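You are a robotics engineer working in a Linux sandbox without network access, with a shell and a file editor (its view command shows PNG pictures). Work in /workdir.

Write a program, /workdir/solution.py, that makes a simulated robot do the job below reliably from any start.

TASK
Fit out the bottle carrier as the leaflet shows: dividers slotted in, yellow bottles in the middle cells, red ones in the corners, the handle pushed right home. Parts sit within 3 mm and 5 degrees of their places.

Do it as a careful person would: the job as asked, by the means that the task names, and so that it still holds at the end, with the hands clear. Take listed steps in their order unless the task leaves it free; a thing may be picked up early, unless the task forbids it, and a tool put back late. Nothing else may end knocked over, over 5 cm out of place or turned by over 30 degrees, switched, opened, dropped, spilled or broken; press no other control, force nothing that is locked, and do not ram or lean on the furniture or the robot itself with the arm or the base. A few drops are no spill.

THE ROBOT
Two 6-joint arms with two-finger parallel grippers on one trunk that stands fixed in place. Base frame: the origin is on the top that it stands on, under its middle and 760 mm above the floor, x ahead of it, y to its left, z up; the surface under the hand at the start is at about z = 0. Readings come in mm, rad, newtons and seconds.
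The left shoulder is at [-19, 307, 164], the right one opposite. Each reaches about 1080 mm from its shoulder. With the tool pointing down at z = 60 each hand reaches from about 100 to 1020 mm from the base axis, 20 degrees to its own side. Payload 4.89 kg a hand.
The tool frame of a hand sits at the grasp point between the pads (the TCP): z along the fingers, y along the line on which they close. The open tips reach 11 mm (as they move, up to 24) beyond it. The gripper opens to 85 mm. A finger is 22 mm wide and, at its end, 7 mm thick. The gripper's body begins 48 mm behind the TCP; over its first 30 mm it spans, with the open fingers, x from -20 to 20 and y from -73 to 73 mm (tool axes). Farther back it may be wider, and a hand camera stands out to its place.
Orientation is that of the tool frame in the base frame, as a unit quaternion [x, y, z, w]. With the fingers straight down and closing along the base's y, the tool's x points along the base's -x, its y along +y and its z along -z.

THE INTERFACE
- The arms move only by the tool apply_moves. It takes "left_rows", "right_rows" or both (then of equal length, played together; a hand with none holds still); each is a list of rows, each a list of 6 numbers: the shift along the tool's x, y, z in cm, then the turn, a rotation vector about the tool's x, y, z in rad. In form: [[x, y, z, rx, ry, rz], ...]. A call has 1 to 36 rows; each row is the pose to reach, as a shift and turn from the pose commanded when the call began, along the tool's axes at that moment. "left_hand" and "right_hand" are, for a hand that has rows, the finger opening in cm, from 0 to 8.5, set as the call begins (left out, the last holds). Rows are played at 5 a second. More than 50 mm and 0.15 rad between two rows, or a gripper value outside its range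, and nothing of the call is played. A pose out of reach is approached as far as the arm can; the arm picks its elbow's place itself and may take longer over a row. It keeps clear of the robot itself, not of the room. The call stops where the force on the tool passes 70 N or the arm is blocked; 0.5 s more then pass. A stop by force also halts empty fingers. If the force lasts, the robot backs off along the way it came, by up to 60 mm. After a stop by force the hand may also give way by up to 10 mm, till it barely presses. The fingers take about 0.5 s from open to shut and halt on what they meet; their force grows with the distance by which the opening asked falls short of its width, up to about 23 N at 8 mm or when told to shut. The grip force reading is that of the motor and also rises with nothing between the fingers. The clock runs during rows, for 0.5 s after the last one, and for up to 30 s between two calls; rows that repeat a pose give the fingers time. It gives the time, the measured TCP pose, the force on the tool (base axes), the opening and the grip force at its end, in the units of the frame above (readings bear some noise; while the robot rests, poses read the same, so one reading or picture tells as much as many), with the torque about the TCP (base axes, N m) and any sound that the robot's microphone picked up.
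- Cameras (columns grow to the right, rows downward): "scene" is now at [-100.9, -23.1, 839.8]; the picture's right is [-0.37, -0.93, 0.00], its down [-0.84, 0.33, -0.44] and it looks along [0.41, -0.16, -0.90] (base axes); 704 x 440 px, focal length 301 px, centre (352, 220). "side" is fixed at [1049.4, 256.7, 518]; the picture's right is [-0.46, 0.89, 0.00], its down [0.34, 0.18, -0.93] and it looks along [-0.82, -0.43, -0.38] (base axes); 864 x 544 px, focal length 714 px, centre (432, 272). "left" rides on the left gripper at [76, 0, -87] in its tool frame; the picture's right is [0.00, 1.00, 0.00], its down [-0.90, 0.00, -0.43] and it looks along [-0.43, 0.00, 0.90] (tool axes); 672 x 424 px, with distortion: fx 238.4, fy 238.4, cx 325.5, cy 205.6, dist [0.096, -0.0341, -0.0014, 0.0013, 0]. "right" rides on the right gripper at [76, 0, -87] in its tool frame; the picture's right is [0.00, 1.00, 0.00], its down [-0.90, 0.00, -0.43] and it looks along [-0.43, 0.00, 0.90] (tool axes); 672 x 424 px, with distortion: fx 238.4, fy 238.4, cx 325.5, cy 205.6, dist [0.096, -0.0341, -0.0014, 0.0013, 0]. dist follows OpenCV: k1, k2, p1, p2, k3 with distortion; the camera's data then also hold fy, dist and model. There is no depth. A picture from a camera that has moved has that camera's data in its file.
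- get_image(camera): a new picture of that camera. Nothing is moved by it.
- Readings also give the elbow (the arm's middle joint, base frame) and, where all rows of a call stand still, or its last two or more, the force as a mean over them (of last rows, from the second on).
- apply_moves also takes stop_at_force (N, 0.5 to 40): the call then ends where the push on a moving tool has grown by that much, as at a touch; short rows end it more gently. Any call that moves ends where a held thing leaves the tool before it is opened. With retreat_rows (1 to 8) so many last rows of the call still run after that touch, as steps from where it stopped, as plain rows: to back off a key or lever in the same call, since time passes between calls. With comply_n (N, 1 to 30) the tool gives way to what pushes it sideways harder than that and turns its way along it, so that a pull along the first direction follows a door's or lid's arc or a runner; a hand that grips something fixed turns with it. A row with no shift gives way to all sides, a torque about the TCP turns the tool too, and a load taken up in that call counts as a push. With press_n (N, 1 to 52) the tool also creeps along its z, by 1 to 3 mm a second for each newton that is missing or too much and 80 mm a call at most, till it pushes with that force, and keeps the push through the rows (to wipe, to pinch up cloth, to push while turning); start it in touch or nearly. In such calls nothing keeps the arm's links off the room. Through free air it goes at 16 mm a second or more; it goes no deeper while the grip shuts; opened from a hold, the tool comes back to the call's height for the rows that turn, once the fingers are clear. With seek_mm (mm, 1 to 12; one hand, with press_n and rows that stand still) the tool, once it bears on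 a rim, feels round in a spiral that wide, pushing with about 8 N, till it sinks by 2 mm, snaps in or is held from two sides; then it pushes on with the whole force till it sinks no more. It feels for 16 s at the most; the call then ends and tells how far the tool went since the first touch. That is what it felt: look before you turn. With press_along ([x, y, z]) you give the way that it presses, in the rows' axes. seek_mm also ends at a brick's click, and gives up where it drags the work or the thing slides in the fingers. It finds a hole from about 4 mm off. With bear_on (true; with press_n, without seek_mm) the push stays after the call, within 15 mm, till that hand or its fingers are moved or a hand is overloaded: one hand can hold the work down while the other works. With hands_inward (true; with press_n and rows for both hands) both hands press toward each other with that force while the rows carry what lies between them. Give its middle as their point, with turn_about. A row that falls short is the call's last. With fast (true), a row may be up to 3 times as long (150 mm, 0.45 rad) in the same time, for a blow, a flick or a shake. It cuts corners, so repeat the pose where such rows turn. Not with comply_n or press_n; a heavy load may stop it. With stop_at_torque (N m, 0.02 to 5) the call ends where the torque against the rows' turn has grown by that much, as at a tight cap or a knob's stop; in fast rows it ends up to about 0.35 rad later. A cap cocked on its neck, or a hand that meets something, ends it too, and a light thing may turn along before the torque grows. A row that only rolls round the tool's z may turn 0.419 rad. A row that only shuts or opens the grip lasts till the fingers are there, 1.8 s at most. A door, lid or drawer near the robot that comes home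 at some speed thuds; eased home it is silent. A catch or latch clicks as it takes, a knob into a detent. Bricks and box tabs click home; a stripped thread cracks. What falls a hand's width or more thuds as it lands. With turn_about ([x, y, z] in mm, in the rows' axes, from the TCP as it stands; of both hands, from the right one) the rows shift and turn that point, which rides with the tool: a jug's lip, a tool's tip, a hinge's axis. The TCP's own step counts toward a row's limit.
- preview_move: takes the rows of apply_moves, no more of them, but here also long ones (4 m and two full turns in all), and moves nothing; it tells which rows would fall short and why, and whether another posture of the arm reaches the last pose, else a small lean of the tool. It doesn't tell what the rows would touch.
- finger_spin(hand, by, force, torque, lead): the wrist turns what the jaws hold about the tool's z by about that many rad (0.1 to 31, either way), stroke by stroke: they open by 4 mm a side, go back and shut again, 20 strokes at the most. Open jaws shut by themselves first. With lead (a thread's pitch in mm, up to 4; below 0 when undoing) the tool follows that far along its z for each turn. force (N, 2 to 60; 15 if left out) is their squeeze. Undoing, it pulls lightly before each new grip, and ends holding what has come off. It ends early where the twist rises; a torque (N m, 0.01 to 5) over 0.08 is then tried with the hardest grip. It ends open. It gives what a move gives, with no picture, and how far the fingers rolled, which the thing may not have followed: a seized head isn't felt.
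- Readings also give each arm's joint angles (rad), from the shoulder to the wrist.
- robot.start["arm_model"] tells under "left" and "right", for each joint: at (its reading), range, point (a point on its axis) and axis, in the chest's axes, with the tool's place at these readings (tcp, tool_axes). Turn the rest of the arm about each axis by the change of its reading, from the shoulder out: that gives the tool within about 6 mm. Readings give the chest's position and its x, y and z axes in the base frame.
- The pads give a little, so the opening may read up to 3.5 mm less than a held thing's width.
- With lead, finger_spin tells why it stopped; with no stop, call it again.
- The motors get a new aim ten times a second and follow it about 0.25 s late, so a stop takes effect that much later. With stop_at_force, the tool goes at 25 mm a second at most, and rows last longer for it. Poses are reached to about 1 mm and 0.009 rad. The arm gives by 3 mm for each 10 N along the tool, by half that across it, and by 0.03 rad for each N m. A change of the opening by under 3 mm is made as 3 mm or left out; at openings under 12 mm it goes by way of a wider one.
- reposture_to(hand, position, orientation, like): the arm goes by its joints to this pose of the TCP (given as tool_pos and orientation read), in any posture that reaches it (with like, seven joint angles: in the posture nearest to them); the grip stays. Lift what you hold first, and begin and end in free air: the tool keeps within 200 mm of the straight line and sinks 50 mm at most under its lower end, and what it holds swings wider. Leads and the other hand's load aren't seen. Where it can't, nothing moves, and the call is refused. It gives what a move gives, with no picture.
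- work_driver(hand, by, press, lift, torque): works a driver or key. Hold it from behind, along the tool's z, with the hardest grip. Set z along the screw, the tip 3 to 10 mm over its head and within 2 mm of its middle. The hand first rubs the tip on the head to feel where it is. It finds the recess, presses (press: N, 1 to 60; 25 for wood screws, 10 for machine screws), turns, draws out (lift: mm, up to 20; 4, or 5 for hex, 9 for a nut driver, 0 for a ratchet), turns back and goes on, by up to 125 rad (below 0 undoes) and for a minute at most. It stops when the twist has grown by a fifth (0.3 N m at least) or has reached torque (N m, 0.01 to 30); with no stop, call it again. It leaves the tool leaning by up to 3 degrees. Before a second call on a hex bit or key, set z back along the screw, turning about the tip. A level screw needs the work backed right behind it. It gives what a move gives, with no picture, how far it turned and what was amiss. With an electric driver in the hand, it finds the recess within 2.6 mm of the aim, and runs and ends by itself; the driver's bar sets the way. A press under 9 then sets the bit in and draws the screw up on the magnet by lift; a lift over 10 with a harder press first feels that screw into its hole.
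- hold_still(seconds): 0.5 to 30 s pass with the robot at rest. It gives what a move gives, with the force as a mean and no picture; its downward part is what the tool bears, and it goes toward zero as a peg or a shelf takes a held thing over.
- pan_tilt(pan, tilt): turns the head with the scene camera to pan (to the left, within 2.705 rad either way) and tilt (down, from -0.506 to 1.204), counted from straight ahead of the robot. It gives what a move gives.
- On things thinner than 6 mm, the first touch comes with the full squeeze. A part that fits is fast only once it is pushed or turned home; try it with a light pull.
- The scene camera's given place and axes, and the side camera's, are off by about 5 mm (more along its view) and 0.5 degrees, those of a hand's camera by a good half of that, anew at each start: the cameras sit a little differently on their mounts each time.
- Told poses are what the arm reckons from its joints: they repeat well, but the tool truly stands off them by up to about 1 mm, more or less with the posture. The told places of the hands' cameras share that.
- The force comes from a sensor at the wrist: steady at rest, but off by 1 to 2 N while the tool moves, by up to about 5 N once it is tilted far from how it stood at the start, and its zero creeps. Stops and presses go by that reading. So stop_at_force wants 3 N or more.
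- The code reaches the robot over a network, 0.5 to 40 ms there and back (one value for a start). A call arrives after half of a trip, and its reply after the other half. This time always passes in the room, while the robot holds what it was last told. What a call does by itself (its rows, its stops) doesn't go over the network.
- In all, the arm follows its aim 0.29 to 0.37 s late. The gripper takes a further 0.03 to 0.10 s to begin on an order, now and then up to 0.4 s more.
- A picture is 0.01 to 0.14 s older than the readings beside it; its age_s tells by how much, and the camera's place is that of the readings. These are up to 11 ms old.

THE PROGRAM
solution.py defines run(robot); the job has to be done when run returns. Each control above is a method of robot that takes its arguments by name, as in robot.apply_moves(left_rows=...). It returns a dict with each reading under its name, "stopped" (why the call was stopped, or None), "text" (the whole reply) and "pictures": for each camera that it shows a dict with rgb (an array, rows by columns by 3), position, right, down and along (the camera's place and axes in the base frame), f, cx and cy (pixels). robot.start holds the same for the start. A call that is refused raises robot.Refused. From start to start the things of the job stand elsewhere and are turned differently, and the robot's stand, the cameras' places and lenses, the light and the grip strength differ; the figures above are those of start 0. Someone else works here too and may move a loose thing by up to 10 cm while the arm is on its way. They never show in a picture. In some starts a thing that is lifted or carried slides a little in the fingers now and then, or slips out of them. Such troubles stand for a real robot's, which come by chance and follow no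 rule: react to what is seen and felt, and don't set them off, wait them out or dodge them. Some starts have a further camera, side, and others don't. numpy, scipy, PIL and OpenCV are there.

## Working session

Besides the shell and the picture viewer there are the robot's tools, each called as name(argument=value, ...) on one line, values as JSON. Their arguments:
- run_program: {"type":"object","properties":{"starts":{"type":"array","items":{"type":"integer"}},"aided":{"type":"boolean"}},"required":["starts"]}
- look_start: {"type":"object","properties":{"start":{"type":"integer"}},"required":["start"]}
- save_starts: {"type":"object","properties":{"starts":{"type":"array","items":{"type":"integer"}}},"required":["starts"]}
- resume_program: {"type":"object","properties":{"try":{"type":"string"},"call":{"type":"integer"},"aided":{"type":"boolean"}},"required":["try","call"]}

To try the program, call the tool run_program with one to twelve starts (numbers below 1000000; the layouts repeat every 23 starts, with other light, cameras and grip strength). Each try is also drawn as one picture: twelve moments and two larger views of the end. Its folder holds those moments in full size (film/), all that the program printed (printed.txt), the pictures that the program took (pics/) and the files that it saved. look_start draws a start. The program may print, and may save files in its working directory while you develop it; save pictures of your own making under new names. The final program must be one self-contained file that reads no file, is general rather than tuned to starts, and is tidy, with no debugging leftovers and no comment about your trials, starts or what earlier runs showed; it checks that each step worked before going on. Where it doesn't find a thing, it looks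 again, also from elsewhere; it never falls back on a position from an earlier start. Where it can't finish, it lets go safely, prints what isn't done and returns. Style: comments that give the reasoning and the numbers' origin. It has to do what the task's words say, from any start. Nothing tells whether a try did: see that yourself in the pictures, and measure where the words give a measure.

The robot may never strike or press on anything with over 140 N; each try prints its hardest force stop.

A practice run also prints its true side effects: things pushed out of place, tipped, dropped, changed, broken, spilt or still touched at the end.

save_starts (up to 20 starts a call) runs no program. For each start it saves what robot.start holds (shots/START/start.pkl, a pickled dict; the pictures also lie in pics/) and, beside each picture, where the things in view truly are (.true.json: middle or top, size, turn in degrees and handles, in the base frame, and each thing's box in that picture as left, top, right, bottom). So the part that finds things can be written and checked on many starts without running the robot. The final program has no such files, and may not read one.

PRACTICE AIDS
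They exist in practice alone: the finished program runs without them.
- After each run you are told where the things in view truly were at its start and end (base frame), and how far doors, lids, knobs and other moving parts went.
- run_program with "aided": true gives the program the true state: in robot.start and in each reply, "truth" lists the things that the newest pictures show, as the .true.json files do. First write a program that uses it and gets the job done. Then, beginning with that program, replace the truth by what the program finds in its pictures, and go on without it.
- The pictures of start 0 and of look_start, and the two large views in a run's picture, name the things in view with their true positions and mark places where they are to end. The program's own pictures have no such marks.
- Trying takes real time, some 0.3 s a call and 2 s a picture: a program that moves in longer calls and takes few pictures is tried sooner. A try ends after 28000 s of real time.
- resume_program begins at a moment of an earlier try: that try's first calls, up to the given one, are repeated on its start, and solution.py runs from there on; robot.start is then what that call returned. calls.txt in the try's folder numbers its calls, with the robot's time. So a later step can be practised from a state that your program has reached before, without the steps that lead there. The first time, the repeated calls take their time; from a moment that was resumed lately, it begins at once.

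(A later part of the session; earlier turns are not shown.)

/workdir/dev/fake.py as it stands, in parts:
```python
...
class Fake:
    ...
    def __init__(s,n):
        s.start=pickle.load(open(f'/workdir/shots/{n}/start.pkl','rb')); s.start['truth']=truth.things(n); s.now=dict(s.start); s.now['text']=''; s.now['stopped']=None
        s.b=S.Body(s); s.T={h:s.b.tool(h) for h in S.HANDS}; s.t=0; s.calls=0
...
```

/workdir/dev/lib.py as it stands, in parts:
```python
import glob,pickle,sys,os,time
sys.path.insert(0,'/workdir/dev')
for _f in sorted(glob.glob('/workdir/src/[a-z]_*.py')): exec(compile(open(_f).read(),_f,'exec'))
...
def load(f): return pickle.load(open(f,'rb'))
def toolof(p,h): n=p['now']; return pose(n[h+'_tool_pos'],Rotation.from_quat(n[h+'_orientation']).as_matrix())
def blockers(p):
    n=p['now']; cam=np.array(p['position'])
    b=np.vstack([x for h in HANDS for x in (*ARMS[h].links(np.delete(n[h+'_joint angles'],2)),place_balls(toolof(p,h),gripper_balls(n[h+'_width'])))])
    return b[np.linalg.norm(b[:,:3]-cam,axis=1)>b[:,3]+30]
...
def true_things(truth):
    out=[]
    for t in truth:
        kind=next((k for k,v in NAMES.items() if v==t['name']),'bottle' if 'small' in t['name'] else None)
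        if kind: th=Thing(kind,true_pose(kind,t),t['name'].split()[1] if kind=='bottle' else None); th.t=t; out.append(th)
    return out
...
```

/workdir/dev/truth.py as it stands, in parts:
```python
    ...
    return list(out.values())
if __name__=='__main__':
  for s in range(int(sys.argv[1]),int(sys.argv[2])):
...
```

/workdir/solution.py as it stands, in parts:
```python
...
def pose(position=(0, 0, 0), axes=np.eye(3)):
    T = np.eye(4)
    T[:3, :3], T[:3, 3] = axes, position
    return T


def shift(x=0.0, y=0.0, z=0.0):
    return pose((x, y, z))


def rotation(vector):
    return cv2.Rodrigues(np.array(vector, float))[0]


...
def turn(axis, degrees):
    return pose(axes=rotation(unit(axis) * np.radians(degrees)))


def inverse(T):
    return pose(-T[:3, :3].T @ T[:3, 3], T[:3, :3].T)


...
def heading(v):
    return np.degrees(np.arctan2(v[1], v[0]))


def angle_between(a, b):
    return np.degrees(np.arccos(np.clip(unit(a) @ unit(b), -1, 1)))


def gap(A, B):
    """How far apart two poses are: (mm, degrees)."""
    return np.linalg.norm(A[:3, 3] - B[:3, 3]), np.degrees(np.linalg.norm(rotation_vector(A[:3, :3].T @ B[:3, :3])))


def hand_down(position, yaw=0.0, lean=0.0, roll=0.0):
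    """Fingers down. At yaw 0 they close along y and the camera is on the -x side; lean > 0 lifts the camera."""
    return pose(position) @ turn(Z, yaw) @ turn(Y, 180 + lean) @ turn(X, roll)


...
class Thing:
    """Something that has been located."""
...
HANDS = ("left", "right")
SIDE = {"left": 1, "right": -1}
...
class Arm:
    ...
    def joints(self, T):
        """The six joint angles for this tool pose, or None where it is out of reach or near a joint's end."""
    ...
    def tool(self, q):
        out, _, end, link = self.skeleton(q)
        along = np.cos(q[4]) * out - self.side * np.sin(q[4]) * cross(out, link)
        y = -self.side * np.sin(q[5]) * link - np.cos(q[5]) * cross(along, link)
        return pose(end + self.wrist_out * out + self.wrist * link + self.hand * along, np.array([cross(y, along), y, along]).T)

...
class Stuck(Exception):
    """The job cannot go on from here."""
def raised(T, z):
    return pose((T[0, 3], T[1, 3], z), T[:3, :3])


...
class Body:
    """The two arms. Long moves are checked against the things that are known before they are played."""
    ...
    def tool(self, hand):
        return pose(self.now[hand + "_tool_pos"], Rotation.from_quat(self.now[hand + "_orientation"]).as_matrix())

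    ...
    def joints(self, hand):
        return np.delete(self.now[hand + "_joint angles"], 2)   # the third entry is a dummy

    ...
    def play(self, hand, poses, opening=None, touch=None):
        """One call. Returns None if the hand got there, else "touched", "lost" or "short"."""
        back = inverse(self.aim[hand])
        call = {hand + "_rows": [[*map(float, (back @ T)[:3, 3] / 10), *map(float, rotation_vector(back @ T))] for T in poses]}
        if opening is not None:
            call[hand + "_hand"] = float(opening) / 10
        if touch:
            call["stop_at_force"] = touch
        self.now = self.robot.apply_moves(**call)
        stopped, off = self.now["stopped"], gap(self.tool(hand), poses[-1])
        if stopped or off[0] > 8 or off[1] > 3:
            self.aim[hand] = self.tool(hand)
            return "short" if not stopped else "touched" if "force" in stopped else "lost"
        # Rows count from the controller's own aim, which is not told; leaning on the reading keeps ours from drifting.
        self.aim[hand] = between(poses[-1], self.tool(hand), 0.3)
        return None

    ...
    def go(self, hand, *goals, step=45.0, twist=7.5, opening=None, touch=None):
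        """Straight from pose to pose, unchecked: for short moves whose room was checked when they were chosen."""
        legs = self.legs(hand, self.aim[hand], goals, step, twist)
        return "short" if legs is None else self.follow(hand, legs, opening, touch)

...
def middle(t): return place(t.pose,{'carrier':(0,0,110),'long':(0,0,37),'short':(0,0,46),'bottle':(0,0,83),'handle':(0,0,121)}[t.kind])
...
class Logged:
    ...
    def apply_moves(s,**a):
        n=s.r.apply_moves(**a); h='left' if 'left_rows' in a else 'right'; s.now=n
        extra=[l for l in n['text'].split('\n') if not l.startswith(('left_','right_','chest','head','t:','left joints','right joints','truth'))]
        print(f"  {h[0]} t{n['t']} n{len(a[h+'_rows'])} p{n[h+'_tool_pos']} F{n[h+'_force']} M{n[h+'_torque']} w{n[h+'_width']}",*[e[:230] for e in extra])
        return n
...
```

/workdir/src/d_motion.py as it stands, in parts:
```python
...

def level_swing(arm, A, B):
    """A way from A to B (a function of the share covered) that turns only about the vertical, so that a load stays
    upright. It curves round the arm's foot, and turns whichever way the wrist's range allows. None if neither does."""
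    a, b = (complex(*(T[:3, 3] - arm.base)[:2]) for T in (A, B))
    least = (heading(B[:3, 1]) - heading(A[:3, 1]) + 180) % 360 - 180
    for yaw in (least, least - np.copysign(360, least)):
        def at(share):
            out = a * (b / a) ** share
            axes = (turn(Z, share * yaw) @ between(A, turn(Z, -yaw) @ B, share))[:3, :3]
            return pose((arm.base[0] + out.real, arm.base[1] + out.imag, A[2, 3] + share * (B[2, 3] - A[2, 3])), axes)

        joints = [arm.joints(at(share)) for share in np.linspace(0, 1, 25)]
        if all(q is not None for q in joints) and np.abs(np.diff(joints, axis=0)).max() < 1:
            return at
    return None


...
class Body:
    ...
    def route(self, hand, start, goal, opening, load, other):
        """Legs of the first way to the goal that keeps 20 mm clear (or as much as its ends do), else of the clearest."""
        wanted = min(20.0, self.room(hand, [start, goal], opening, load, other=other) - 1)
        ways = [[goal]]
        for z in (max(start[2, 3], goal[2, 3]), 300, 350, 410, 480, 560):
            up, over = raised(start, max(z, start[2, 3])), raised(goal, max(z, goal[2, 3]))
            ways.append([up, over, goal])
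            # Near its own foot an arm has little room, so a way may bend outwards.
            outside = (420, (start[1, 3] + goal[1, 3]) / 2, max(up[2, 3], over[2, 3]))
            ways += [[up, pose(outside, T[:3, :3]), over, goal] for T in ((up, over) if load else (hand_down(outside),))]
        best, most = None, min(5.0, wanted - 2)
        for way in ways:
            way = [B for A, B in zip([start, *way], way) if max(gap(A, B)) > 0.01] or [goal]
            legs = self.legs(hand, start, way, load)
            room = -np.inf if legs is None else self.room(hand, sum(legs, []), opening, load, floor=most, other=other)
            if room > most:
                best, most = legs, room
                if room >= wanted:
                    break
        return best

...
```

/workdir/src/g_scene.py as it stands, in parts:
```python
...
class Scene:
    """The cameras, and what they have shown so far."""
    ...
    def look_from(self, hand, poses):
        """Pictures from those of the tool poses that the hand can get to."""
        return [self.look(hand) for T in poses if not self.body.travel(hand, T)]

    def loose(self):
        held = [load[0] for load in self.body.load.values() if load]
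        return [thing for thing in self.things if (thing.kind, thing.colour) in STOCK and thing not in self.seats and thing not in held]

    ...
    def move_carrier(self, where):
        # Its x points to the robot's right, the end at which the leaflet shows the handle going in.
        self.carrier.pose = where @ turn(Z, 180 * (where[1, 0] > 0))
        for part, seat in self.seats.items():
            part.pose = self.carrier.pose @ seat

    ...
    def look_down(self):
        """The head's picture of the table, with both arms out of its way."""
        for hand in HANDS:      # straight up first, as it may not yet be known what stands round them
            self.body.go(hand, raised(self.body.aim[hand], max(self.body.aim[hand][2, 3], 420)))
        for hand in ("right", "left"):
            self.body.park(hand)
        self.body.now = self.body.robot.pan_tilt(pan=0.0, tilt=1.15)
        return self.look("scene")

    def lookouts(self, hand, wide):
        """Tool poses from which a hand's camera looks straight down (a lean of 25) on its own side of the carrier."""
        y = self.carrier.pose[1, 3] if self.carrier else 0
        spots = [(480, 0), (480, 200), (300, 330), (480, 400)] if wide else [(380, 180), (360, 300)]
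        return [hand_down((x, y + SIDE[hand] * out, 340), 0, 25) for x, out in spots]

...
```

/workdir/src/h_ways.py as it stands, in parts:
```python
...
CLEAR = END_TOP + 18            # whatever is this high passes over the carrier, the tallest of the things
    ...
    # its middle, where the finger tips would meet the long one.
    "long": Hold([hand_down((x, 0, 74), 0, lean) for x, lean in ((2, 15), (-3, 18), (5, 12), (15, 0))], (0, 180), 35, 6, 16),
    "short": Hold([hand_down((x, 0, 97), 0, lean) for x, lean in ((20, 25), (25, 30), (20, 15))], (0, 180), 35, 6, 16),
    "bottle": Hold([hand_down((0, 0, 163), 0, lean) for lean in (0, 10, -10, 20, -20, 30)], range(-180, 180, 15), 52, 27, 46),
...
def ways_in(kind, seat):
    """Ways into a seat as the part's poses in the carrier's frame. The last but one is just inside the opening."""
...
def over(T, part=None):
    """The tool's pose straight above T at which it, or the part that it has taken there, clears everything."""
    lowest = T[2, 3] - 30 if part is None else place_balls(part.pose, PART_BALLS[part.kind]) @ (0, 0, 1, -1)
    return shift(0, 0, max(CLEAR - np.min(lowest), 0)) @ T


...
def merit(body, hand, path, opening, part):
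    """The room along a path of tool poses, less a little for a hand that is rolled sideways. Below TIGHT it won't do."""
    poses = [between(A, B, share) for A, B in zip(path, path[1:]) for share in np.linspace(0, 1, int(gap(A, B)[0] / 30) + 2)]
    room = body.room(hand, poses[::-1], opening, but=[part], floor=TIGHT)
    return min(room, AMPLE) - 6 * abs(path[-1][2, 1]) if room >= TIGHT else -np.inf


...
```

```bash
cd /workdir && python - <<'EOF'
def sub(f,a,b,n=1):
    s=open(f).read(); assert s.count(a)>=1,(f,a); open(f,'w').write(s.replace(a,b,n))
sub('src/g_scene.py','''            self.body.go(hand, raised(self.body.aim[hand], max(self.body.aim[hand][2, 3], 420)))
''','''            if self.body.aim[hand][2, 3] < 415:
                self.body.go(hand, raised(self.body.aim[hand], 420))
''')
EOF
cat > dev/sub.py <<'EOF'
def sub(f,a,b,n=1):
    f='/workdir/'+f; s=open(f).read(); assert s.count(a)>=1,(f,a); open(f,'w').write(s.replace(a,b,n))
EOF
cat > dev/build.py <<'EOF'
import glob,sys
s='\n\n'.join(open(f).read().rstrip('\n')+'\n' for f in sorted(glob.glob('/workdir/src/[a-z]_*.py')))
for extra in sys.argv[1:]: s+='\n\n'+open(f'/workdir/dev/{extra}.py').read()
open('/workdir/solution.py','w').write(s); compile(s,'solution.py','exec'); print(len(s.split('\n')),'lines')
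EOF
cat > dev/tail.py <<'EOF'
# ---- development logging only
import pickle as _pk, sys as _sys, time as _tm, traceback as _tb
_L=open('log.txt','w'); _S={'n':0,'truth':None}
def _log(*a): print(*a,file=_L,flush=True)
def _r(v,n=1): return np.round(np.asarray(v,float),n).tolist()
def _stack():
    f=_sys._getframe(2); out=[]
    while f and f.f_code.co_name!='run':
        n=f.f_code.co_name
        if n not in('play','follow','go','move','<listcomp>','_look','step','put_in','wrapped','look_from') or (n=='follow' and 'view' in f.f_locals): out.append(n)
        f=f.f_back
    return '<'.join(out[:3])
class _Logged:
    def __init__(s,robot): s.r=robot; s.start=robot.start; s.Refused=robot.Refused
    def __getattr__(s,k): return getattr(s.r,k)
    def apply_moves(s,**a):
        n=s.r.apply_moves(**a); h='left' if 'left_rows' in a else 'right'
        extra=[l for l in n['text'].split('\n') if not l.startswith(('left_','right_','chest','head','t:','left joints','right joints','truth'))]
        ex=' '.join(extra).replace('the force on the tool changed by as much as was asked; the commanded pose now lies on the row\'s line, as far along as the tool got','TOUCH')
        _log(f"  {h[0]} t{n['t']} n{len(a[h+'_rows'])} f{a.get('stop_at_force','')} p{n[h+'_tool_pos']} F{n[h+'_force']} M{n[h+'_torque']} w{n[h+'_width']} {_stack()}",ex[:200])
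        return n
    def get_image(s,camera):
        r=s.r.get_image(camera=camera); _S['pic']=dict(r['pictures'][camera]); _S['truth']=r.get('truth'); return r
_NAMES={'long':'long divider','short':'short divider','handle':'carrier handle','carrier':'bottle carrier'}
def _err(th):
    ts=[t for t in _S['truth'] or [] if t['name']==(_NAMES.get(th.kind) or f'small {th.colour} bottle')]
    if not ts: return ''
    t=min(ts,key=lambda t:np.linalg.norm(middle(th)-t['centre']))
    out=f"ERR{_r(middle(th)-t['centre'])} tilt {t['tilt']}/{angle_between(th.pose[:3,2],Z):.1f}"
    if th.kind in('carrier','long','short'): out+=f" dyaw {(heading(th.pose[:3,0])-t['yaw']+90)%180-90:.1f}"
    return out
_look0=Scene.look
def _look(self,camera):
    v=_look0(self,camera); p=_S['pic']; _S['n']+=1; b=self.body; tag=_stack()
    p.update(truth=_S['truth'],camera=camera,mount=self.mounts[camera],now={k:x for k,x in b.now.items() if k not in('pictures','truth','arm_model')},
             things=[(t.kind,t.pose,t.colour,t in self.seats) for t in self.things],load={h:(self.things.index(l[0]),l[1]) for h,l in b.load.items() if l})
    nm=f"{_S['n']:03d}_{tag.split('<')[0]}"; _pk.dump(p,open(nm+'.pkl','wb')); _log('PIC',nm,camera,tag,'cpu %.0f'%_tm.process_time()); return v
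Scene.look=_look
_fit0=Fit.__init__
def _fit(self,views,thing,*a,**k):
    _fit0(self,views,thing,*a,**k); tag=_stack()
    if 'discover' not in tag and 'calibrate' not in tag:
        _log(f"      fit {thing.kind} s{self.support:.2f} n{self.count} {_r(self.numbers)} sd{_r(getattr(self,'spread',0),2)} {_err(Thing(thing.kind,self.pose,thing.colour))} {tag.split('<')[0]}")
Fit.__init__=_fit
def _wrap(owner,nm,after):
    f=getattr(owner,nm) if owner else globals()[nm]
    def wrapped(*a,**k):
        r=f(*a,**k); after(r,*a,**k); return r
    setattr(owner,nm,wrapped) if owner else globals().__setitem__(nm,wrapped)
def _after_survey(r,self,**k):
    for t in self.things[1:]: _log('   KNOWN',t.kind,t.colour,_r(middle(t)),'seated' if t in self.seats else '')
_wrap(Scene,'survey',_after_survey)
_wrap(Scene,'discover',lambda r,self,views,nm,*a,**k:_log('      discover',nm,len(views),r and (round(r.support,2),r.count,_r(middle(Thing(r.thing.kind,r.pose))))))
_wrap(None,'choose',lambda r,body,hands,part,*a,**k:_log('CHOSE',part.kind,_r(middle(part),0),round(r[0],1),r[1] and (r[1].hand,_r(r[1].hold[:3,3],0),'lean',_r(angle_between((part.pose@r[1].hold)[:3,2],-Z),0)),'cpu %.0f'%_tm.process_time()))
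_wrap(Job,'in_place',lambda r,self,*a:_log('IN_PLACE',r))
_step0=Job.step
def _step(self,*a):
    _log('=== STEP',a[:2],_r(a[2][:3,3])); return _step0(self,*a)
Job.step=_step
_print=print
def print(*a,**k):
    _print(*a,**k)
    if 'file' not in k: _log('>>>',*a)
_run=run
def run(robot):
    try: _run(_Logged(robot))
    except Exception: print(_tb.format_exc())
EOF
cat > dev/fakerun.py <<'EOF'
import sys,time,io,contextlib,numpy as np
sys.path.insert(0,'/workdir/dev')
import lib,types,truth,pickle
from lib import *
class Fake:
    class Refused(Exception): pass
    def __init__(s,n):
        s.start=pickle.load(open(f'/workdir/shots/{n}/start.pkl','rb')); s.now=dict(s.start); s.now['text']=''; s.now['stopped']=None
        s.b=Body(s); s.T={h:s.b.tool(h) for h in HANDS}; s.t=0; s.calls=0; s.n=n; s.w=10
    def set(s,h,T):
        s.T[h]=T; q=s.b.arms[h].joints(T); assert q is not None
        s.now=dict(s.now); s.now[h+'_tool_pos']=T[:3,3].round(1).tolist(); s.now[h+'_orientation']=Rotation.from_matrix(T[:3,:3]).as_quat().tolist(); s.now[h+'_joint angles']=np.insert(q,2,0).tolist(); s.now['t']=round(s.t,1)
    def apply_moves(s,**a):
        h='left' if 'left_rows' in a else 'right'; rows=a[h+'_rows']; assert 1<=len(rows)<=36
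        P=np.eye(4); s.calls+=1
        for r in rows:
            Q=pose(np.array(r[:3])*10,rotation(r[3:])); d,g=gap(P,Q); assert d<=50 and g<=8.59,(d,g); P=Q
            s.t+=max(.2,d/25 if 'stop_at_force' in a else 0)
        s.t+=.5; s.set(h,s.T[h]@P)
        if h+'_hand' in a: assert 0<=a[h+'_hand']<=8.5; s.now[h+'_width']=a[h+'_hand']*10 or s.w
        return s.now
    def reposture_to(s,hand,position,orientation,like): s.set(hand,pose(position,Rotation.from_quat(orientation).as_matrix())); return s.now
    def pan_tilt(s,**a): return s.now
LOG=[]
def survey(self,first=False):
    r=self.body.robot
    if not first: raise Stuck('resurvey')
    T=truth.things(r.n); th=true_things(T)
    for t in th:
        if t.kind=='bottle' and t.t['tilt']>45: t.pose=pose(t.t['centre'])@turn(Z,{6:-72,15:49}[r.n%23])@shift(-82.5)@ON_SIDE
    if not any(t.kind=='carrier' for t in th): th.append(Thing('carrier',pose((225,{228:-117,278:-67,328:-17}[[int(t['centre'][1]) for t in T if 'carafe' in t['name']][0]],0))@turn(Z,-90)))
    self.look_down(); self.things+=th; self.carrier=[t for t in th if t.kind=='carrier'][0]; self.move_carrier(self.carrier.pose)
    for hand in('right','left'):
        a=len(self.look_from(hand,[hand_down(self.carrier.pose[:3,3]+290*Z,SIDE[hand]*yaw,10) for yaw in (0,90,-90)])),len(self.look_from(hand,self.lookouts(hand,False)))
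        if a!=(3,2): LOG.append(('views',hand,a))
def look(self,camera):
    for hand,load in self.body.load.items():
        if load: load[0].pose=self.body.tool(hand)@inverse(load[1])
Scene.survey=survey; Scene.look=look; Scene.follow=lambda *a:True
class F:
    def __init__(s,views,thing,*a,**k): s.thing=thing; s.pose=thing.pose; s.support=1; s.count=99
lib.Fit=F
_shut=Job.shut
def shut(self,part,plan,hold): self.body.robot.w=hold.width; _shut(self,part,plan,hold)
Job.shut=shut
_press=Job.press_down
def press(self,*a): c=self.body.robot.calls; _press(self,*a); return self.body.robot.calls>c
Job.press_down=press
_ch=lib.choose
def ch(body,hands,part,*a,**k):
    r=_ch(body,hands,part,*a,**k); LOG.append(f"{part.kind[0]}{r[1].hand[0].upper() if r[1] else ''}{r[0]:.0f}"+(f"/{angle_between((part.pose@r[1].hold)[:3,2],-Z):.0f}" if r[1] else '')); return r
lib.choose=ch
if __name__=='__main__':
  for n in map(int,sys.argv[1:]):
    f=Fake(n); t=time.time(); o=io.StringIO(); LOG.clear()
    with contextlib.redirect_stdout(o): run(f)
    print(n,'t',round(f.t),'calls',f.calls,'cpu',round(time.time()-t),*LOG,o.getvalue().replace('\n',' | '),flush=True)
EOF
cd dev && (timeout 550 python fakerun.py 0 1 2 3 4 5 6 7 8 9 10 11 > /tmp/a.txt 2>&1 & timeout 550 python fakerun.py 12 13 14 15 16 17 18 19 20 21 22 > /tmp/b.txt 2>&1; wait; cat /tmp/a.txt /tmp/b.txt)
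```

```text
Traceback (most recent call last):
  File "/workdir/dev/fakerun.py", line 56, in <module>
    with contextlib.redirect_stdout(o): run(f)
                                        ~~~^^^
  File "/workdir/src/i_job.py", line 294, in run
    job.step(*step)
    ~~~~~~~~^^^^^^^
  File "/workdir/src/i_job.py", line 280, in step
    return self.put_in(kind, colour, seat)
           ~~~~~~~~~~~^^^^^^^^^^^^^^^^^^^^
  File "/workdir/src/i_job.py", line 243, in put_in
    part, plan = self.fetch(kind, colour, seat)
                 ~~~~~~~~~~^^^^^^^^^^^^^^^^^^^^
  File "/workdir/src/i_job.py", line 196, in fetch
    score, its = choose(self.body, self.hands_for(one), one, HOLDS[kind], self.scene.carrier.pose, ways_in(kind, seat))
                                                                                                   ~~~~~~~^^^^^^^^^^^^
  File "/workdir/src/h_ways.py", line 59, in ways_in
    ways = [[raised(seat @ aside, CLEAR), raised(seat @ aside, low), *[raised(seat, low)] * (max(gap(aside, np.eye(4))) > 0.1),
                                                                      ~~~~~~~~~~~~~~~~~~~~^~~~~~~~~~~~~~~~~~~~~~~~~~~~~~~~~~~~
TypeError: can't multiply sequence by non-int of type 'numpy.bool'
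Traceback (most recent call last):
  File "/workdir/dev/fakerun.py", line 56, in <module>
    with contextlib.redirect_stdout(o): run(f)
                                        ~~~^^^
  File "/workdir/src/i_job.py", line 294, in run
    job.step(*step)
    ~~~~~~~~^^^^^^^
  File "/workdir/src/i_job.py", line 280, in step
    return self.put_in(kind, colour, seat)
           ~~~~~~~~~~~^^^^^^^^^^^^^^^^^^^^
  File "/workdir/src/i_job.py", line 243, in put_in
    part, plan = self.fetch(kind, colour, seat)
                 ~~~~~~~~~~^^^^^^^^^^^^^^^^^^^^
  File "/workdir/src/i_job.py", line 196, in fetch
    score, its = choose(self.body, self.hands_for(one), one, HOLDS[kind], self.scene.carrier.pose, ways_in(kind, seat))
                                                                                                   ~~~~~~~^^^^^^^^^^^^
  File "/workdir/src/h_ways.py", line 59, in ways_in
    ways = [[raised(seat @ aside, CLEAR), raised(seat @ aside, low), *[raised(seat, low)] * (max(gap(aside, np.eye(4))) > 0.1),
                                                                      ~~~~~~~~~~~~~~~~~~~~^~~~~~~~~~~~~~~~~~~~~~~~~~~~~~~~~~~~
TypeError: can't multiply sequence by non-int of type 'numpy.bool'
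```

```bash
cd /workdir/dev && python - <<'EOF'
from sub import sub
sub('src/h_ways.py','''        ways = [[raised(seat @ aside, CLEAR), raised(seat @ aside, low), *[raised(seat, low)] * (max(gap(aside, np.eye(4))) > 0.1),
                 raised(seat, inside), seat] for aside in asides]
''','''        ways = [distinct([raised(seat @ aside, CLEAR), raised(seat @ aside, low), raised(seat, low), raised(seat, inside), seat])
                for aside in asides]
''')
sub('src/d_motion.py','''def level_swing(''','''def distinct(poses):
    return [poses[0], *(B for A, B in zip(poses, poses[1:]) if max(gap(A, B)) > 0.01)]


def level_swing(''')
sub('src/d_motion.py','''            way = [B for A, B in zip([start, *way], way) if max(gap(A, B)) > 0.01] or [goal]
            legs = self.legs(hand, start, way, load)''','''            legs = self.legs(hand, start, distinct([start, *way])[1:] or [goal], load)''')
EOF
export OMP_NUM_THREADS=1 OPENBLAS_NUM_THREADS=1; (timeout 550 python fakerun.py 0 1 2 3 4 5 6 7 8 9 10 11 > /tmp/a.txt 2>&1 & timeout 550 python fakerun.py 12 13 14 15 16 17 18 19 20 21 22 > /tmp/b.txt 2>&1; wait; cat /tmp/a.txt /tmp/b.txt)
```

```text
0 t 513 calls 177 cpu 9 lL6/12 sL5/30 sL5/30 sL5/30 bR12/0 bR12/0 bR12/0 bR10/20 bR12/0 bR10/10 hL4/10 hL12/0 The carrier is fitted out. | 
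1 t 517 calls 177 cpu 7 lL6/12 sL5/30 sL5/30 sL5/30 bR12/0 bR11/0 bR12/0 bR11/10 bR12/0 bR8/20 hL8/15 hL12/0 The carrier is fitted out. | 
2 t 515 calls 177 cpu 9 lL6/12 sL5/30 sL5/30 sL5/30 bR12/0 bR12/0 bR12/0 bR10/20 bR12/0 bR8/20 hL4/18 hL12/0 The carrier is fitted out. | 
3 t 513 calls 177 cpu 8 lL6/12 sL5/30 sL5/30 sL5/30 bR12/0 bR11/10 bR12/0 bR10/20 bR12/0 bR8/20 hL4/31 hL12/0 The carrier is fitted out. | 
4 t 525 calls 178 cpu 9 lL6/12 sL5/30 sL5/30 sL5/30 bR11/10 bR12/0 bR12/0 bR10/20 bR12/0 bR8/20 hL4/18 hL12/0 The carrier is fitted out. | 
5 t 522 calls 177 cpu 8 lL6/12 sL5/30 sL5/30 sL5/30 bR11/0 bR10/20 bR12/0 bR10/20 bR12/0 bR8/20 hL4/10 hL12/0 The carrier is fitted out. | 
6 t 574 calls 192 cpu 11 lL6/12 sL5/30 sL5/30 sL5/30 bR12/0 bR12/0 bR10/20 bR12/0 bR10/10 bR10/30 bR12/0 hL4/10 hL12/0 The carrier is fitted out. | 
7 t 517 calls 175 cpu 9 lL6/12 sL5/30 sL5/30 sL5/30 bR12/0 bR12/0 bR12/0 bR10/20 bR12/0 bR10/10 hL4/18 hL12/0 The carrier is fitted out. | 
8 t 513 calls 177 cpu 6 lL6/12 sL5/30 sL5/30 sL5/30 bR12/0 bR12/0 bR12/0 bR12/0 bR12/0 bR5/30 hL9/10 hL12/0 The carrier is fitted out. | 
9 t 517 calls 179 cpu 6 lL6/12 sL5/30 sL5/30 sL5/30 bR12/0 bR12/0 bR12/0 bR12/0 bR12/0 bR9/10 hL9/18 hL12/0 The carrier is fitted out. | 
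10 t 514 calls 177 cpu 9 lL6/12 sL5/30 sL5/30 sL5/30 bR12/0 bR12/0 bR12/0 bR10/20 bR12/0 bR8/20 hL4/10 hL12/0 The carrier is fitted out. | 
11 t 514 calls 177 cpu 6 lL6/12 sL5/30 sL5/30 sL5/30 bR12/0 bR12/0 bR12/0 bR12/0 bR12/0 bR8/20 hL9/18 hL12/0 The carrier is fitted out. | 
12 t 517 calls 179 cpu 6 lL6/12 sL5/30 sL5/30 sL5/30 bR12/0 bR12/0 bR12/0 bR12/0 bR12/0 bR9/10 hL9/18 hL12/0 The carrier is fitted out. | 
13 t 513 calls 177 cpu 9 lL6/12 sL5/30 sL5/30 sL5/30 bR12/0 bR12/0 bR12/0 bR10/20 bR12/0 bR10/10 hL4/10 hL12/0 The carrier is fitted out. | 
14 t 516 calls 178 cpu 6 lL6/12 sL5/30 sL5/30 sL5/30 bR12/0 bR12/0 bR12/0 bR12/0 bR12/0 bR8/20 hL9/18 hL12/0 The carrier is fitted out. | 
15 t 558 calls 190 cpu 6 lL6/12 sL5/30 sL5/30 sL5/30 bR12/0 bR12/0 bR12/0 bR12/0 bR9/20 bR8/38 bR12/0 hL8/15 hL12/0 The carrier is fitted out. | 
16 t 516 calls 177 cpu 6 lL6/12 sL5/30 sL5/30 sL5/30 bR12/0 bR12/0 bR12/0 bR12/0 bR12/0 bR8/20 hL8/15 hL12/0 The carrier is fitted out. | 
17 t 520 calls 177 cpu 9 lL6/12 sL5/30 sL5/30 sL5/30 bR12/0 bR12/0 bR12/0 bR10/20 bR12/0 bR10/10 hL4/10 hL12/0 The carrier is fitted out. | 
18 t 513 calls 177 cpu 6 lL6/12 sL5/30 sL5/30 sL5/30 bR12/0 bR12/0 bR12/0 bR12/0 bR12/0 bR8/20 hL9/18 hL12/0 The carrier is fitted out. | 
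19 t 514 calls 178 cpu 6 lL6/12 sL5/30 sL5/30 sL5/30 bR12/0 bR12/0 bR12/0 bR12/0 bR12/0 bR8/20 hL9/18 hL12/0 The carrier is fitted out. | 
20 t 525 calls 178 cpu 8 lL6/12 sL5/30 sL5/30 sL5/30 bR12/0 bR12/0 bR12/0 bR10/20 bR12/0 bR10/10 hL4/18 hL12/0 The carrier is fitted out. | 
21 t 513 calls 177 cpu 7 lL6/12 sL5/30 sL5/30 sL5/30 bR12/0 bR12/0 bR12/0 bR10/20 bR12/0 bR8/20 hL4/18 hL12/0 The carrier is fitted out. | 
22 t 512 calls 177 cpu 8 lL6/12 sL5/30 sL5/30 sL5/30 bR12/0 bR12/0 bR12/0 bR10/20 bR12/0 bR8/20 hL4/18 hL12/0 The carrier is fitted out. | 
```

```bash
cd /workdir/dev && cat > /tmp/t.py <<'EOF'
import sys; sys.path.insert(0,'/workdir/dev')
from fakerun import *
f=Fake(0); j=Job(f); j.scene.survey(first=True); b=j.body; C=j.scene.carrier.pose
for kind,seat in ((k,s) for k,_,s in STEPS[:3]):
    part=[t for t in j.scene.loose() if t.kind==kind][0]
    gs=[(x,z,l) for x,z,l in ([(2,74,15),(-3,74,18),(5,74,12),(0,74,15),(2,76,15),(15,74,0)] if kind=='long' else [(20,97,25),(25,97,30),(20,97,15),(25,97,25),(20,100,25),(22,99,25)])]
    for x,z,l in gs:
        g=hand_down((x,0,z),0,l)
        print(kind,x,z,l,[round(merit(b,'left',[over(part.pose@turn(Z,s)@g),part.pose@turn(Z,s)@g],35,part),1) for s in (0,180)],np.array([merit(b,'left',[C@T@g for T in w],20,part) for w in ways_in(kind,seat)]))
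    part.pose=C@seat; j.scene.seats[part]=seat
EOF
python /tmp/t.py; python build.py tail
```

```text
long 2 74 15 [np.float64(12.0), np.float64(12.0)] [5.8 5.8 5.8 5.8]
long -3 74 18 [np.float64(12.0), np.float64(11.9)] [5.71 5.71 5.71 5.71]
long 5 74 12 [np.float64(12.0), np.float64(12.0)] [8.1 8.1 8.1 8.1]
long 0 74 15 [np.float64(12.0), np.float64(12.0)] [7.8 7.8 7.8 7.8]
long 2 76 15 [np.float64(12.0), np.float64(12.0)] [5.8 5.8 5.8 5.8]
long 15 74 0 [np.float64(12.0), np.float64(12.0)] [7. 7. 7. 7.]
short 20 97 25 [np.float64(12.0), np.float64(12.0)] [2.95 -inf 2.95 -inf 2.95 -inf]
short 25 97 30 [np.float64(12.0), np.float64(12.0)] [5.91 -inf 5.91 -inf 5.91 -inf]
short 20 97 15 [np.float64(12.0), np.float64(12.0)] [-inf -inf -inf -inf -inf -inf]
short 25 97 25 [np.float64(12.0), np.float64(12.0)] [5.64 -inf 5.64 -inf 5.64 -inf]
short 20 100 25 [np.float64(12.0), np.float64(12.0)] [4.54 -inf 4.54 -inf 4.54 -inf]
short 22 99 25 [np.float64(12.0), np.float64(12.0)] [5.14 -inf 5.14 -inf 5.14 -inf]
short 20 97 25 [np.float64(12.0), np.float64(12.0)] [2.95 2.95 2.95 2.95 2.95 2.95]
short 25 97 30 [np.float64(12.0), np.float64(12.0)] [5.91 3.14 5.91 3.14 5.91 3.14]
short 20 97 15 [np.float64(12.0), np.float64(12.0)] [-inf -inf -inf -inf -inf -inf]
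short 25 97 25 [np.float64(12.0), np.float64(12.0)] [5.64 5.64 5.64 5.64 5.64 5.64]
short 20 100 25 [np.float64(12.0), np.float64(12.0)] [4.54 4.54 4.54 4.54 4.54 4.54]
short 22 99 25 [np.float64(12.0), np.float64(12.0)] [5.14 5.14 5.14 5.14 5.14 5.14]
1620 lines
```

```bash
cd /workdir/dev && python - <<'EOF'
from sub import sub
sub('src/h_ways.py','((2, 15), (-3, 18), (5, 12), (15, 0))','((0, 15), (5, 12), (15, 0))')
sub('src/h_ways.py','((20, 25), (25, 30), (20, 15))','((25, 25), (25, 30))')
EOF
python build.py tail; wc -l ../src/*
```

```text
1620 lines
  117 ../src/a_geometry.py
   71 ../src/b_parts.py
  153 ../src/c_arm.py
  195 ../src/d_motion.py
  304 ../src/e_vision.py
  120 ../src/f_finding.py
  164 ../src/g_scene.py
  111 ../src/h_ways.py
  299 ../src/i_job.py
 1534 total
```

run_program(starts=[0,6,8,15], aided=true)

```text
start 0: the program ran to its end; ended at 1074 s after 425 calls; force stops 0; side effects: none; picture: runs/015_start0/film.png
truly, at the start (base frame, mm): long divider middle [392.0, 163.0, 52.0], turned -90.0 degrees; short divider middle [269.0, 174.0, 60.0], turned 0.0 degrees; short divider middle [269.0, 84.0, 60.0], turned 0.0 degrees; carrier handle middle [166.0, 163.0, 31.0], turned 180.0 degrees; small red bottle middle [317.0, -387.0, 97.0], turned -107.0 degrees; small yellow bottle middle [317.0, -475.0, 97.0], turned -90.0 degrees; small red bottle middle [317.0, -297.0, 97.0], turned -74.0 degrees; small red bottle middle [209.0, -504.0, 97.0], turned -30.0 degrees; small yellow bottle middle [223.0, -299.0, 97.0], turned -90.0 degrees; small red bottle middle [223.0, -387.0, 97.0], turned -73.0 degrees; bottle board middle [270.0, -387.0, 7.0], turned -90.0 degrees; bottle carrier leaflet middle [546.0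, -437.0, 133.0], turned -89.0 degrees; glass middle [614.0, 113.0, 45.0], turned -180.0 degrees; bottle carrier middle [225.0, -117.0, 110.0], turned -90.0 degrees; water carafe middle [610.0, 228.0, 105.0], turned -180.0 degrees
truly, at the end (base frame, mm): long divider middle [211.0, -118.0, 46.0], turned -90.0 degrees; short divider middle [270.0, 176.0, 60.0], turned 0.0 degrees; short divider middle [211.0, -152.0, 100.0], turned 1.0 degrees; carrier handle middle [166.0, 164.0, 31.0], turned 180.0 degrees; small red bottle middle [317.0, -387.0, 97.0], turned -107.0 degrees; small yellow bottle middle [317.0, -475.0, 97.0], turned -90.0 degrees; small red bottle middle [317.0, -297.0, 97.0], turned -74.0 degrees; small red bottle middle [209.0, -504.0, 97.0], turned -30.0 degrees; small yellow bottle middle [223.0, -299.0, 97.0], turned -90.0 degrees; small red bottle middle [223.0, -387.0, 97.0], turned -73.0 degrees; bottle carrier leaflet middle [546.0, -437.0, 133.0], turned -89.0 degrees; bottle board middle [270.0, -387.0, 7.0], turned -90.0 degrees
The short divider: it is not in its place. Looking again.
The short divider: it did not go into its opening. Looking again.
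The short divider: it did not go into its opening. Looking again.
The short divider: it did not go into its opening. Looking again.
The short divider: it did not go into its opening. Looking again.
Stopped: the short divider could not be put in.
Not done: short divider, short divider, yellow bottle, yellow bottle, red bottle, red bottle, red bottle, red bottle, handle.

start 6: the program ran to its end; ended at 1424 s after 615 calls; force stops 0; side effects: none; picture: runs/015_start6/film.png
truly, at the start (base frame, mm): long divider middle [376.0, 159.0, 52.0], turned -92.0 degrees; short divider middle [253.0, 173.0, 60.0], turned -2.0 degrees; short divider middle [250.0, 83.0, 60.0], turned -2.0 degrees; carrier handle middle [149.0, 164.0, 31.0], turned 178.0 degrees; small red bottle middle [318.0, -409.0, 97.0], turned -107.0 degrees; small yellow bottle middle [304.0, -496.0, 97.0], turned -94.0 degrees; small red bottle middle [436.0, -365.0, 28.0], turned -162.0 degrees; small red bottle middle [223.0, -498.0, 97.0], turned -107.0 degrees; small yellow bottle middle [224.0, -321.0, 97.0], turned -90.0 degrees; small red bottle middle [224.0, -409.0, 97.0], turned -73.0 degrees; bottle carrier middle [225.0, -117.0, 110.0], turned -90.0 degrees; bottle board middle [270.0, -409.0, 7.0], turned -90.0 degrees; divider board middle [271.0, 162.0, 19.0], turned -92.0 degrees; glass middle [606.0, 121.0, 45.0], turned 166.0 degrees; water carafe middle [610.0, 228.0, 105.0], turned 180.0 degrees; bottle carrier leaflet middle [561.0, -445.0, 133.0], turned -89.0 degrees
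truly, at the end (base frame, mm): long divider middle [223.0, -118.0, 46.0], turned -90.0 degrees; short divider middle [224.0, -84.0, 54.0], turned 0.0 degrees; short divider middle [223.0, -150.0, 54.0], turned 0.0 degrees; carrier handle middle [149.0, 169.0, 31.0], turned 179.0 degrees; small red bottle middle [189.0, -182.0, 91.0], turned -48.0 degrees; small yellow bottle middle [190.0, -117.0, 91.0], turned -9.0 degrees; small red bottle middle [190.0, -51.0, 91.0], turned 33.0 degrees; small red bottle middle [256.0, -52.0, 91.0], turned -95.0 degrees; small yellow bottle middle [255.0, -117.0, 91.0], turned -46.0 degrees; small red bottle middle [256.0, -183.0, 91.0], turned -14.0 degrees; divider board middle [271.0, 162.0, 19.0], turned -92.0 degrees; water carafe middle [610.0, 228.0, 105.0], turned 180.0 degrees; glass middle [606.0, 121.0, 45.0], turned 166.0 degrees; orange middle [520.0, 413.0, 38.0], turned -177.0 degrees; fruit bowl middle [555.0, 403.0, 36.0], turned -180.0 degrees; bottle carrier middle [223.0, -117.0, 110.0], turned -90.0 degrees
The red bottle: it slipped from the fingers. Looking again.
The red bottle: the fingers met something on their way down. Looking again.
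The red bottle: the fingers met something on their way down. Looking again.
The handle: the carrier is not where it was. Looking again.
The handle: the carrier is not where it was. Looking again.
The handle: the carrier is not where it was. Looking again.
The handle: the carrier is not where it was. Looking again.
The handle: the carrier is not where it was. Looking again.
Stopped: the handle could not be put in.
Not done: handle.

start 8: the program ran to its end; ended at 604 s after 259 calls; force stops 0; side effects: none; picture: runs/015_start8/film.png
truly, at the start (base frame, mm): long divider middle [390.0, 268.0, 52.0], turned -91.0 degrees; short divider middle [268.0, 279.0, 60.0], turned -1.0 degrees; short divider middle [266.0, 189.0, 60.0], turned -1.0 degrees; carrier handle middle [164.0, 270.0, 31.0], turned 179.0 degrees; small red bottle middle [309.0, -304.0, 97.0], turned -105.0 degrees; small yellow bottle middle [311.0, -392.0, 97.0], turned -89.0 degrees; small red bottle middle [286.0, -207.0, 97.0], turned -170.0 degrees; small red bottle middle [197.0, -394.0, 97.0], turned 160.0 degrees; small yellow bottle middle [213.0, -218.0, 97.0], turned -89.0 degrees; small red bottle middle [215.0, -306.0, 97.0], turned -72.0 degrees; bottle carrier leaflet middle [551.0, -375.0, 133.0], turned -92.0 degrees; glass middle [557.0, 220.0, 45.0], turned 163.0 degrees; water carafe middle [610.0, 328.0, 105.0], turned 180.0 degrees; bottle carrier middle [225.0, -17.0, 110.0], turned -90.0 degrees; bottle board middle [262.0, -305.0, 7.0], turned -89.0 degrees; divider board middle [285.0, 269.0, 19.0], turned -91.0 degrees
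truly, at the end (base frame, mm): long divider middle [225.0, -17.0, 46.0], turned -90.0 degrees; short divider middle [225.0, 16.0, 54.0], turned 0.0 degrees; short divider middle [225.0, -50.0, 54.0], turned 0.0 degrees; carrier handle middle [225.0, -21.0, 199.0], turned 180.0 degrees; small red bottle middle [260.0, 47.0, 91.0], turned -45.0 degrees; small yellow bottle middle [192.0, -18.0, 91.0], turned -14.0 degrees; small red bottle middle [258.0, -81.0, 91.0], turned -140.0 degrees; small red bottle middle [191.0, 48.0, 91.0], turned 13.0 degrees; small yellow bottle middle [258.0, -18.0, 91.0], turned -59.0 degrees; small red bottle middle [192.0, -82.0, 91.0], turned 5.0 degrees; bottle carrier middle [225.0, -17.0, 110.0], turned -90.0 degrees; divider board middle [286.0, 269.0, 19.0], turned -91.0 degrees; glass middle [557.0, 220.0, 45.0], turned 163.0 degrees; bottle board middle [262.0, -305.0, 7.0], turned -89.0 degrees
The carrier is fitted out.

start 15: the program ran to its end; ended at 999 s after 458 calls; force stops 0; side effects: none; picture: runs/015_start15/film.png
truly, at the start (base frame, mm): long divider middle [393.0, 201.0, 52.0], turned -90.0 degrees; short divider middle [270.0, 211.0, 60.0], turned 0.0 degrees; short divider middle [270.0, 121.0, 60.0], turned 0.0 degrees; carrier handle middle [166.0, 199.0, 31.0], turned -180.0 degrees; small red bottle middle [317.0, -337.0, 97.0], turned -107.0 degrees; small yellow bottle middle [317.0, -424.0, 97.0], turned -90.0 degrees; small red bottle middle [364.0, -137.0, 28.0], turned 139.0 degrees; small red bottle middle [234.0, -454.0, 97.0], turned -159.0 degrees; small yellow bottle middle [223.0, -249.0, 97.0], turned -90.0 degrees; small red bottle middle [223.0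, -337.0, 97.0], turned -73.0 degrees; bottle carrier leaflet middle [548.0, -391.0, 133.0], turned -90.0 degrees; bottle board middle [270.0, -337.0, 7.0], turned -90.0 degrees; glass middle [609.0, 157.0, 45.0], turned -172.0 degrees; bottle carrier middle [224.0, -66.0, 110.0], turned -90.0 degrees; water carafe middle [610.0, 278.0, 105.0], turned 180.0 degrees
truly, at the end (base frame, mm): long divider middle [224.0, -66.0, 46.0], turned -90.0 degrees; short divider middle [225.0, -34.0, 54.0], turned 0.0 degrees; short divider middle [224.0, -99.0, 54.0], turned 0.0 degrees; carrier handle middle [166.0, 204.0, 31.0], turned 180.0 degrees; small red bottle middle [191.0, -130.0, 91.0], turned -47.0 degrees; small yellow bottle middle [191.0, -67.0, 91.0], turned -15.0 degrees; small red bottle middle [192.0, -2.0, 91.0], turned -180.0 degrees; small red bottle middle [257.0, -2.0, 91.0], turned -159.0 degrees; small yellow bottle middle [258.0, -66.0, 91.0], turned -60.0 degrees; small red bottle middle [257.0, -135.0, 91.0], turned -17.0 degrees; divider board middle [290.0, 201.0, 19.0], turned -90.0 degrees; water carafe middle [610.0, 278.0, 105.0], turned 180.0 degrees; glass middle [609.0, 157.0, 45.0], turned -172.0 degrees; orange middle [520.0, 463.0, 38.0], turned -177.0 degrees; fruit bowl middle [555.0, 453.0, 36.0], turned -180.0 degrees; bottle carrier middle [224.0, -66.0, 110.0], turned -90.0 degrees
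The handle: the carrier is not where it was. Looking again.
The handle: the carrier is not where it was. Looking again.
The handle: the carrier is not where it was. Looking again.
The handle: it could not be carried over. Looking again.
While putting a part back: it could not be carried over.
The handle: it was not found. Looking again.
Stopped: the handle could not be put in.
Not done: handle.
```

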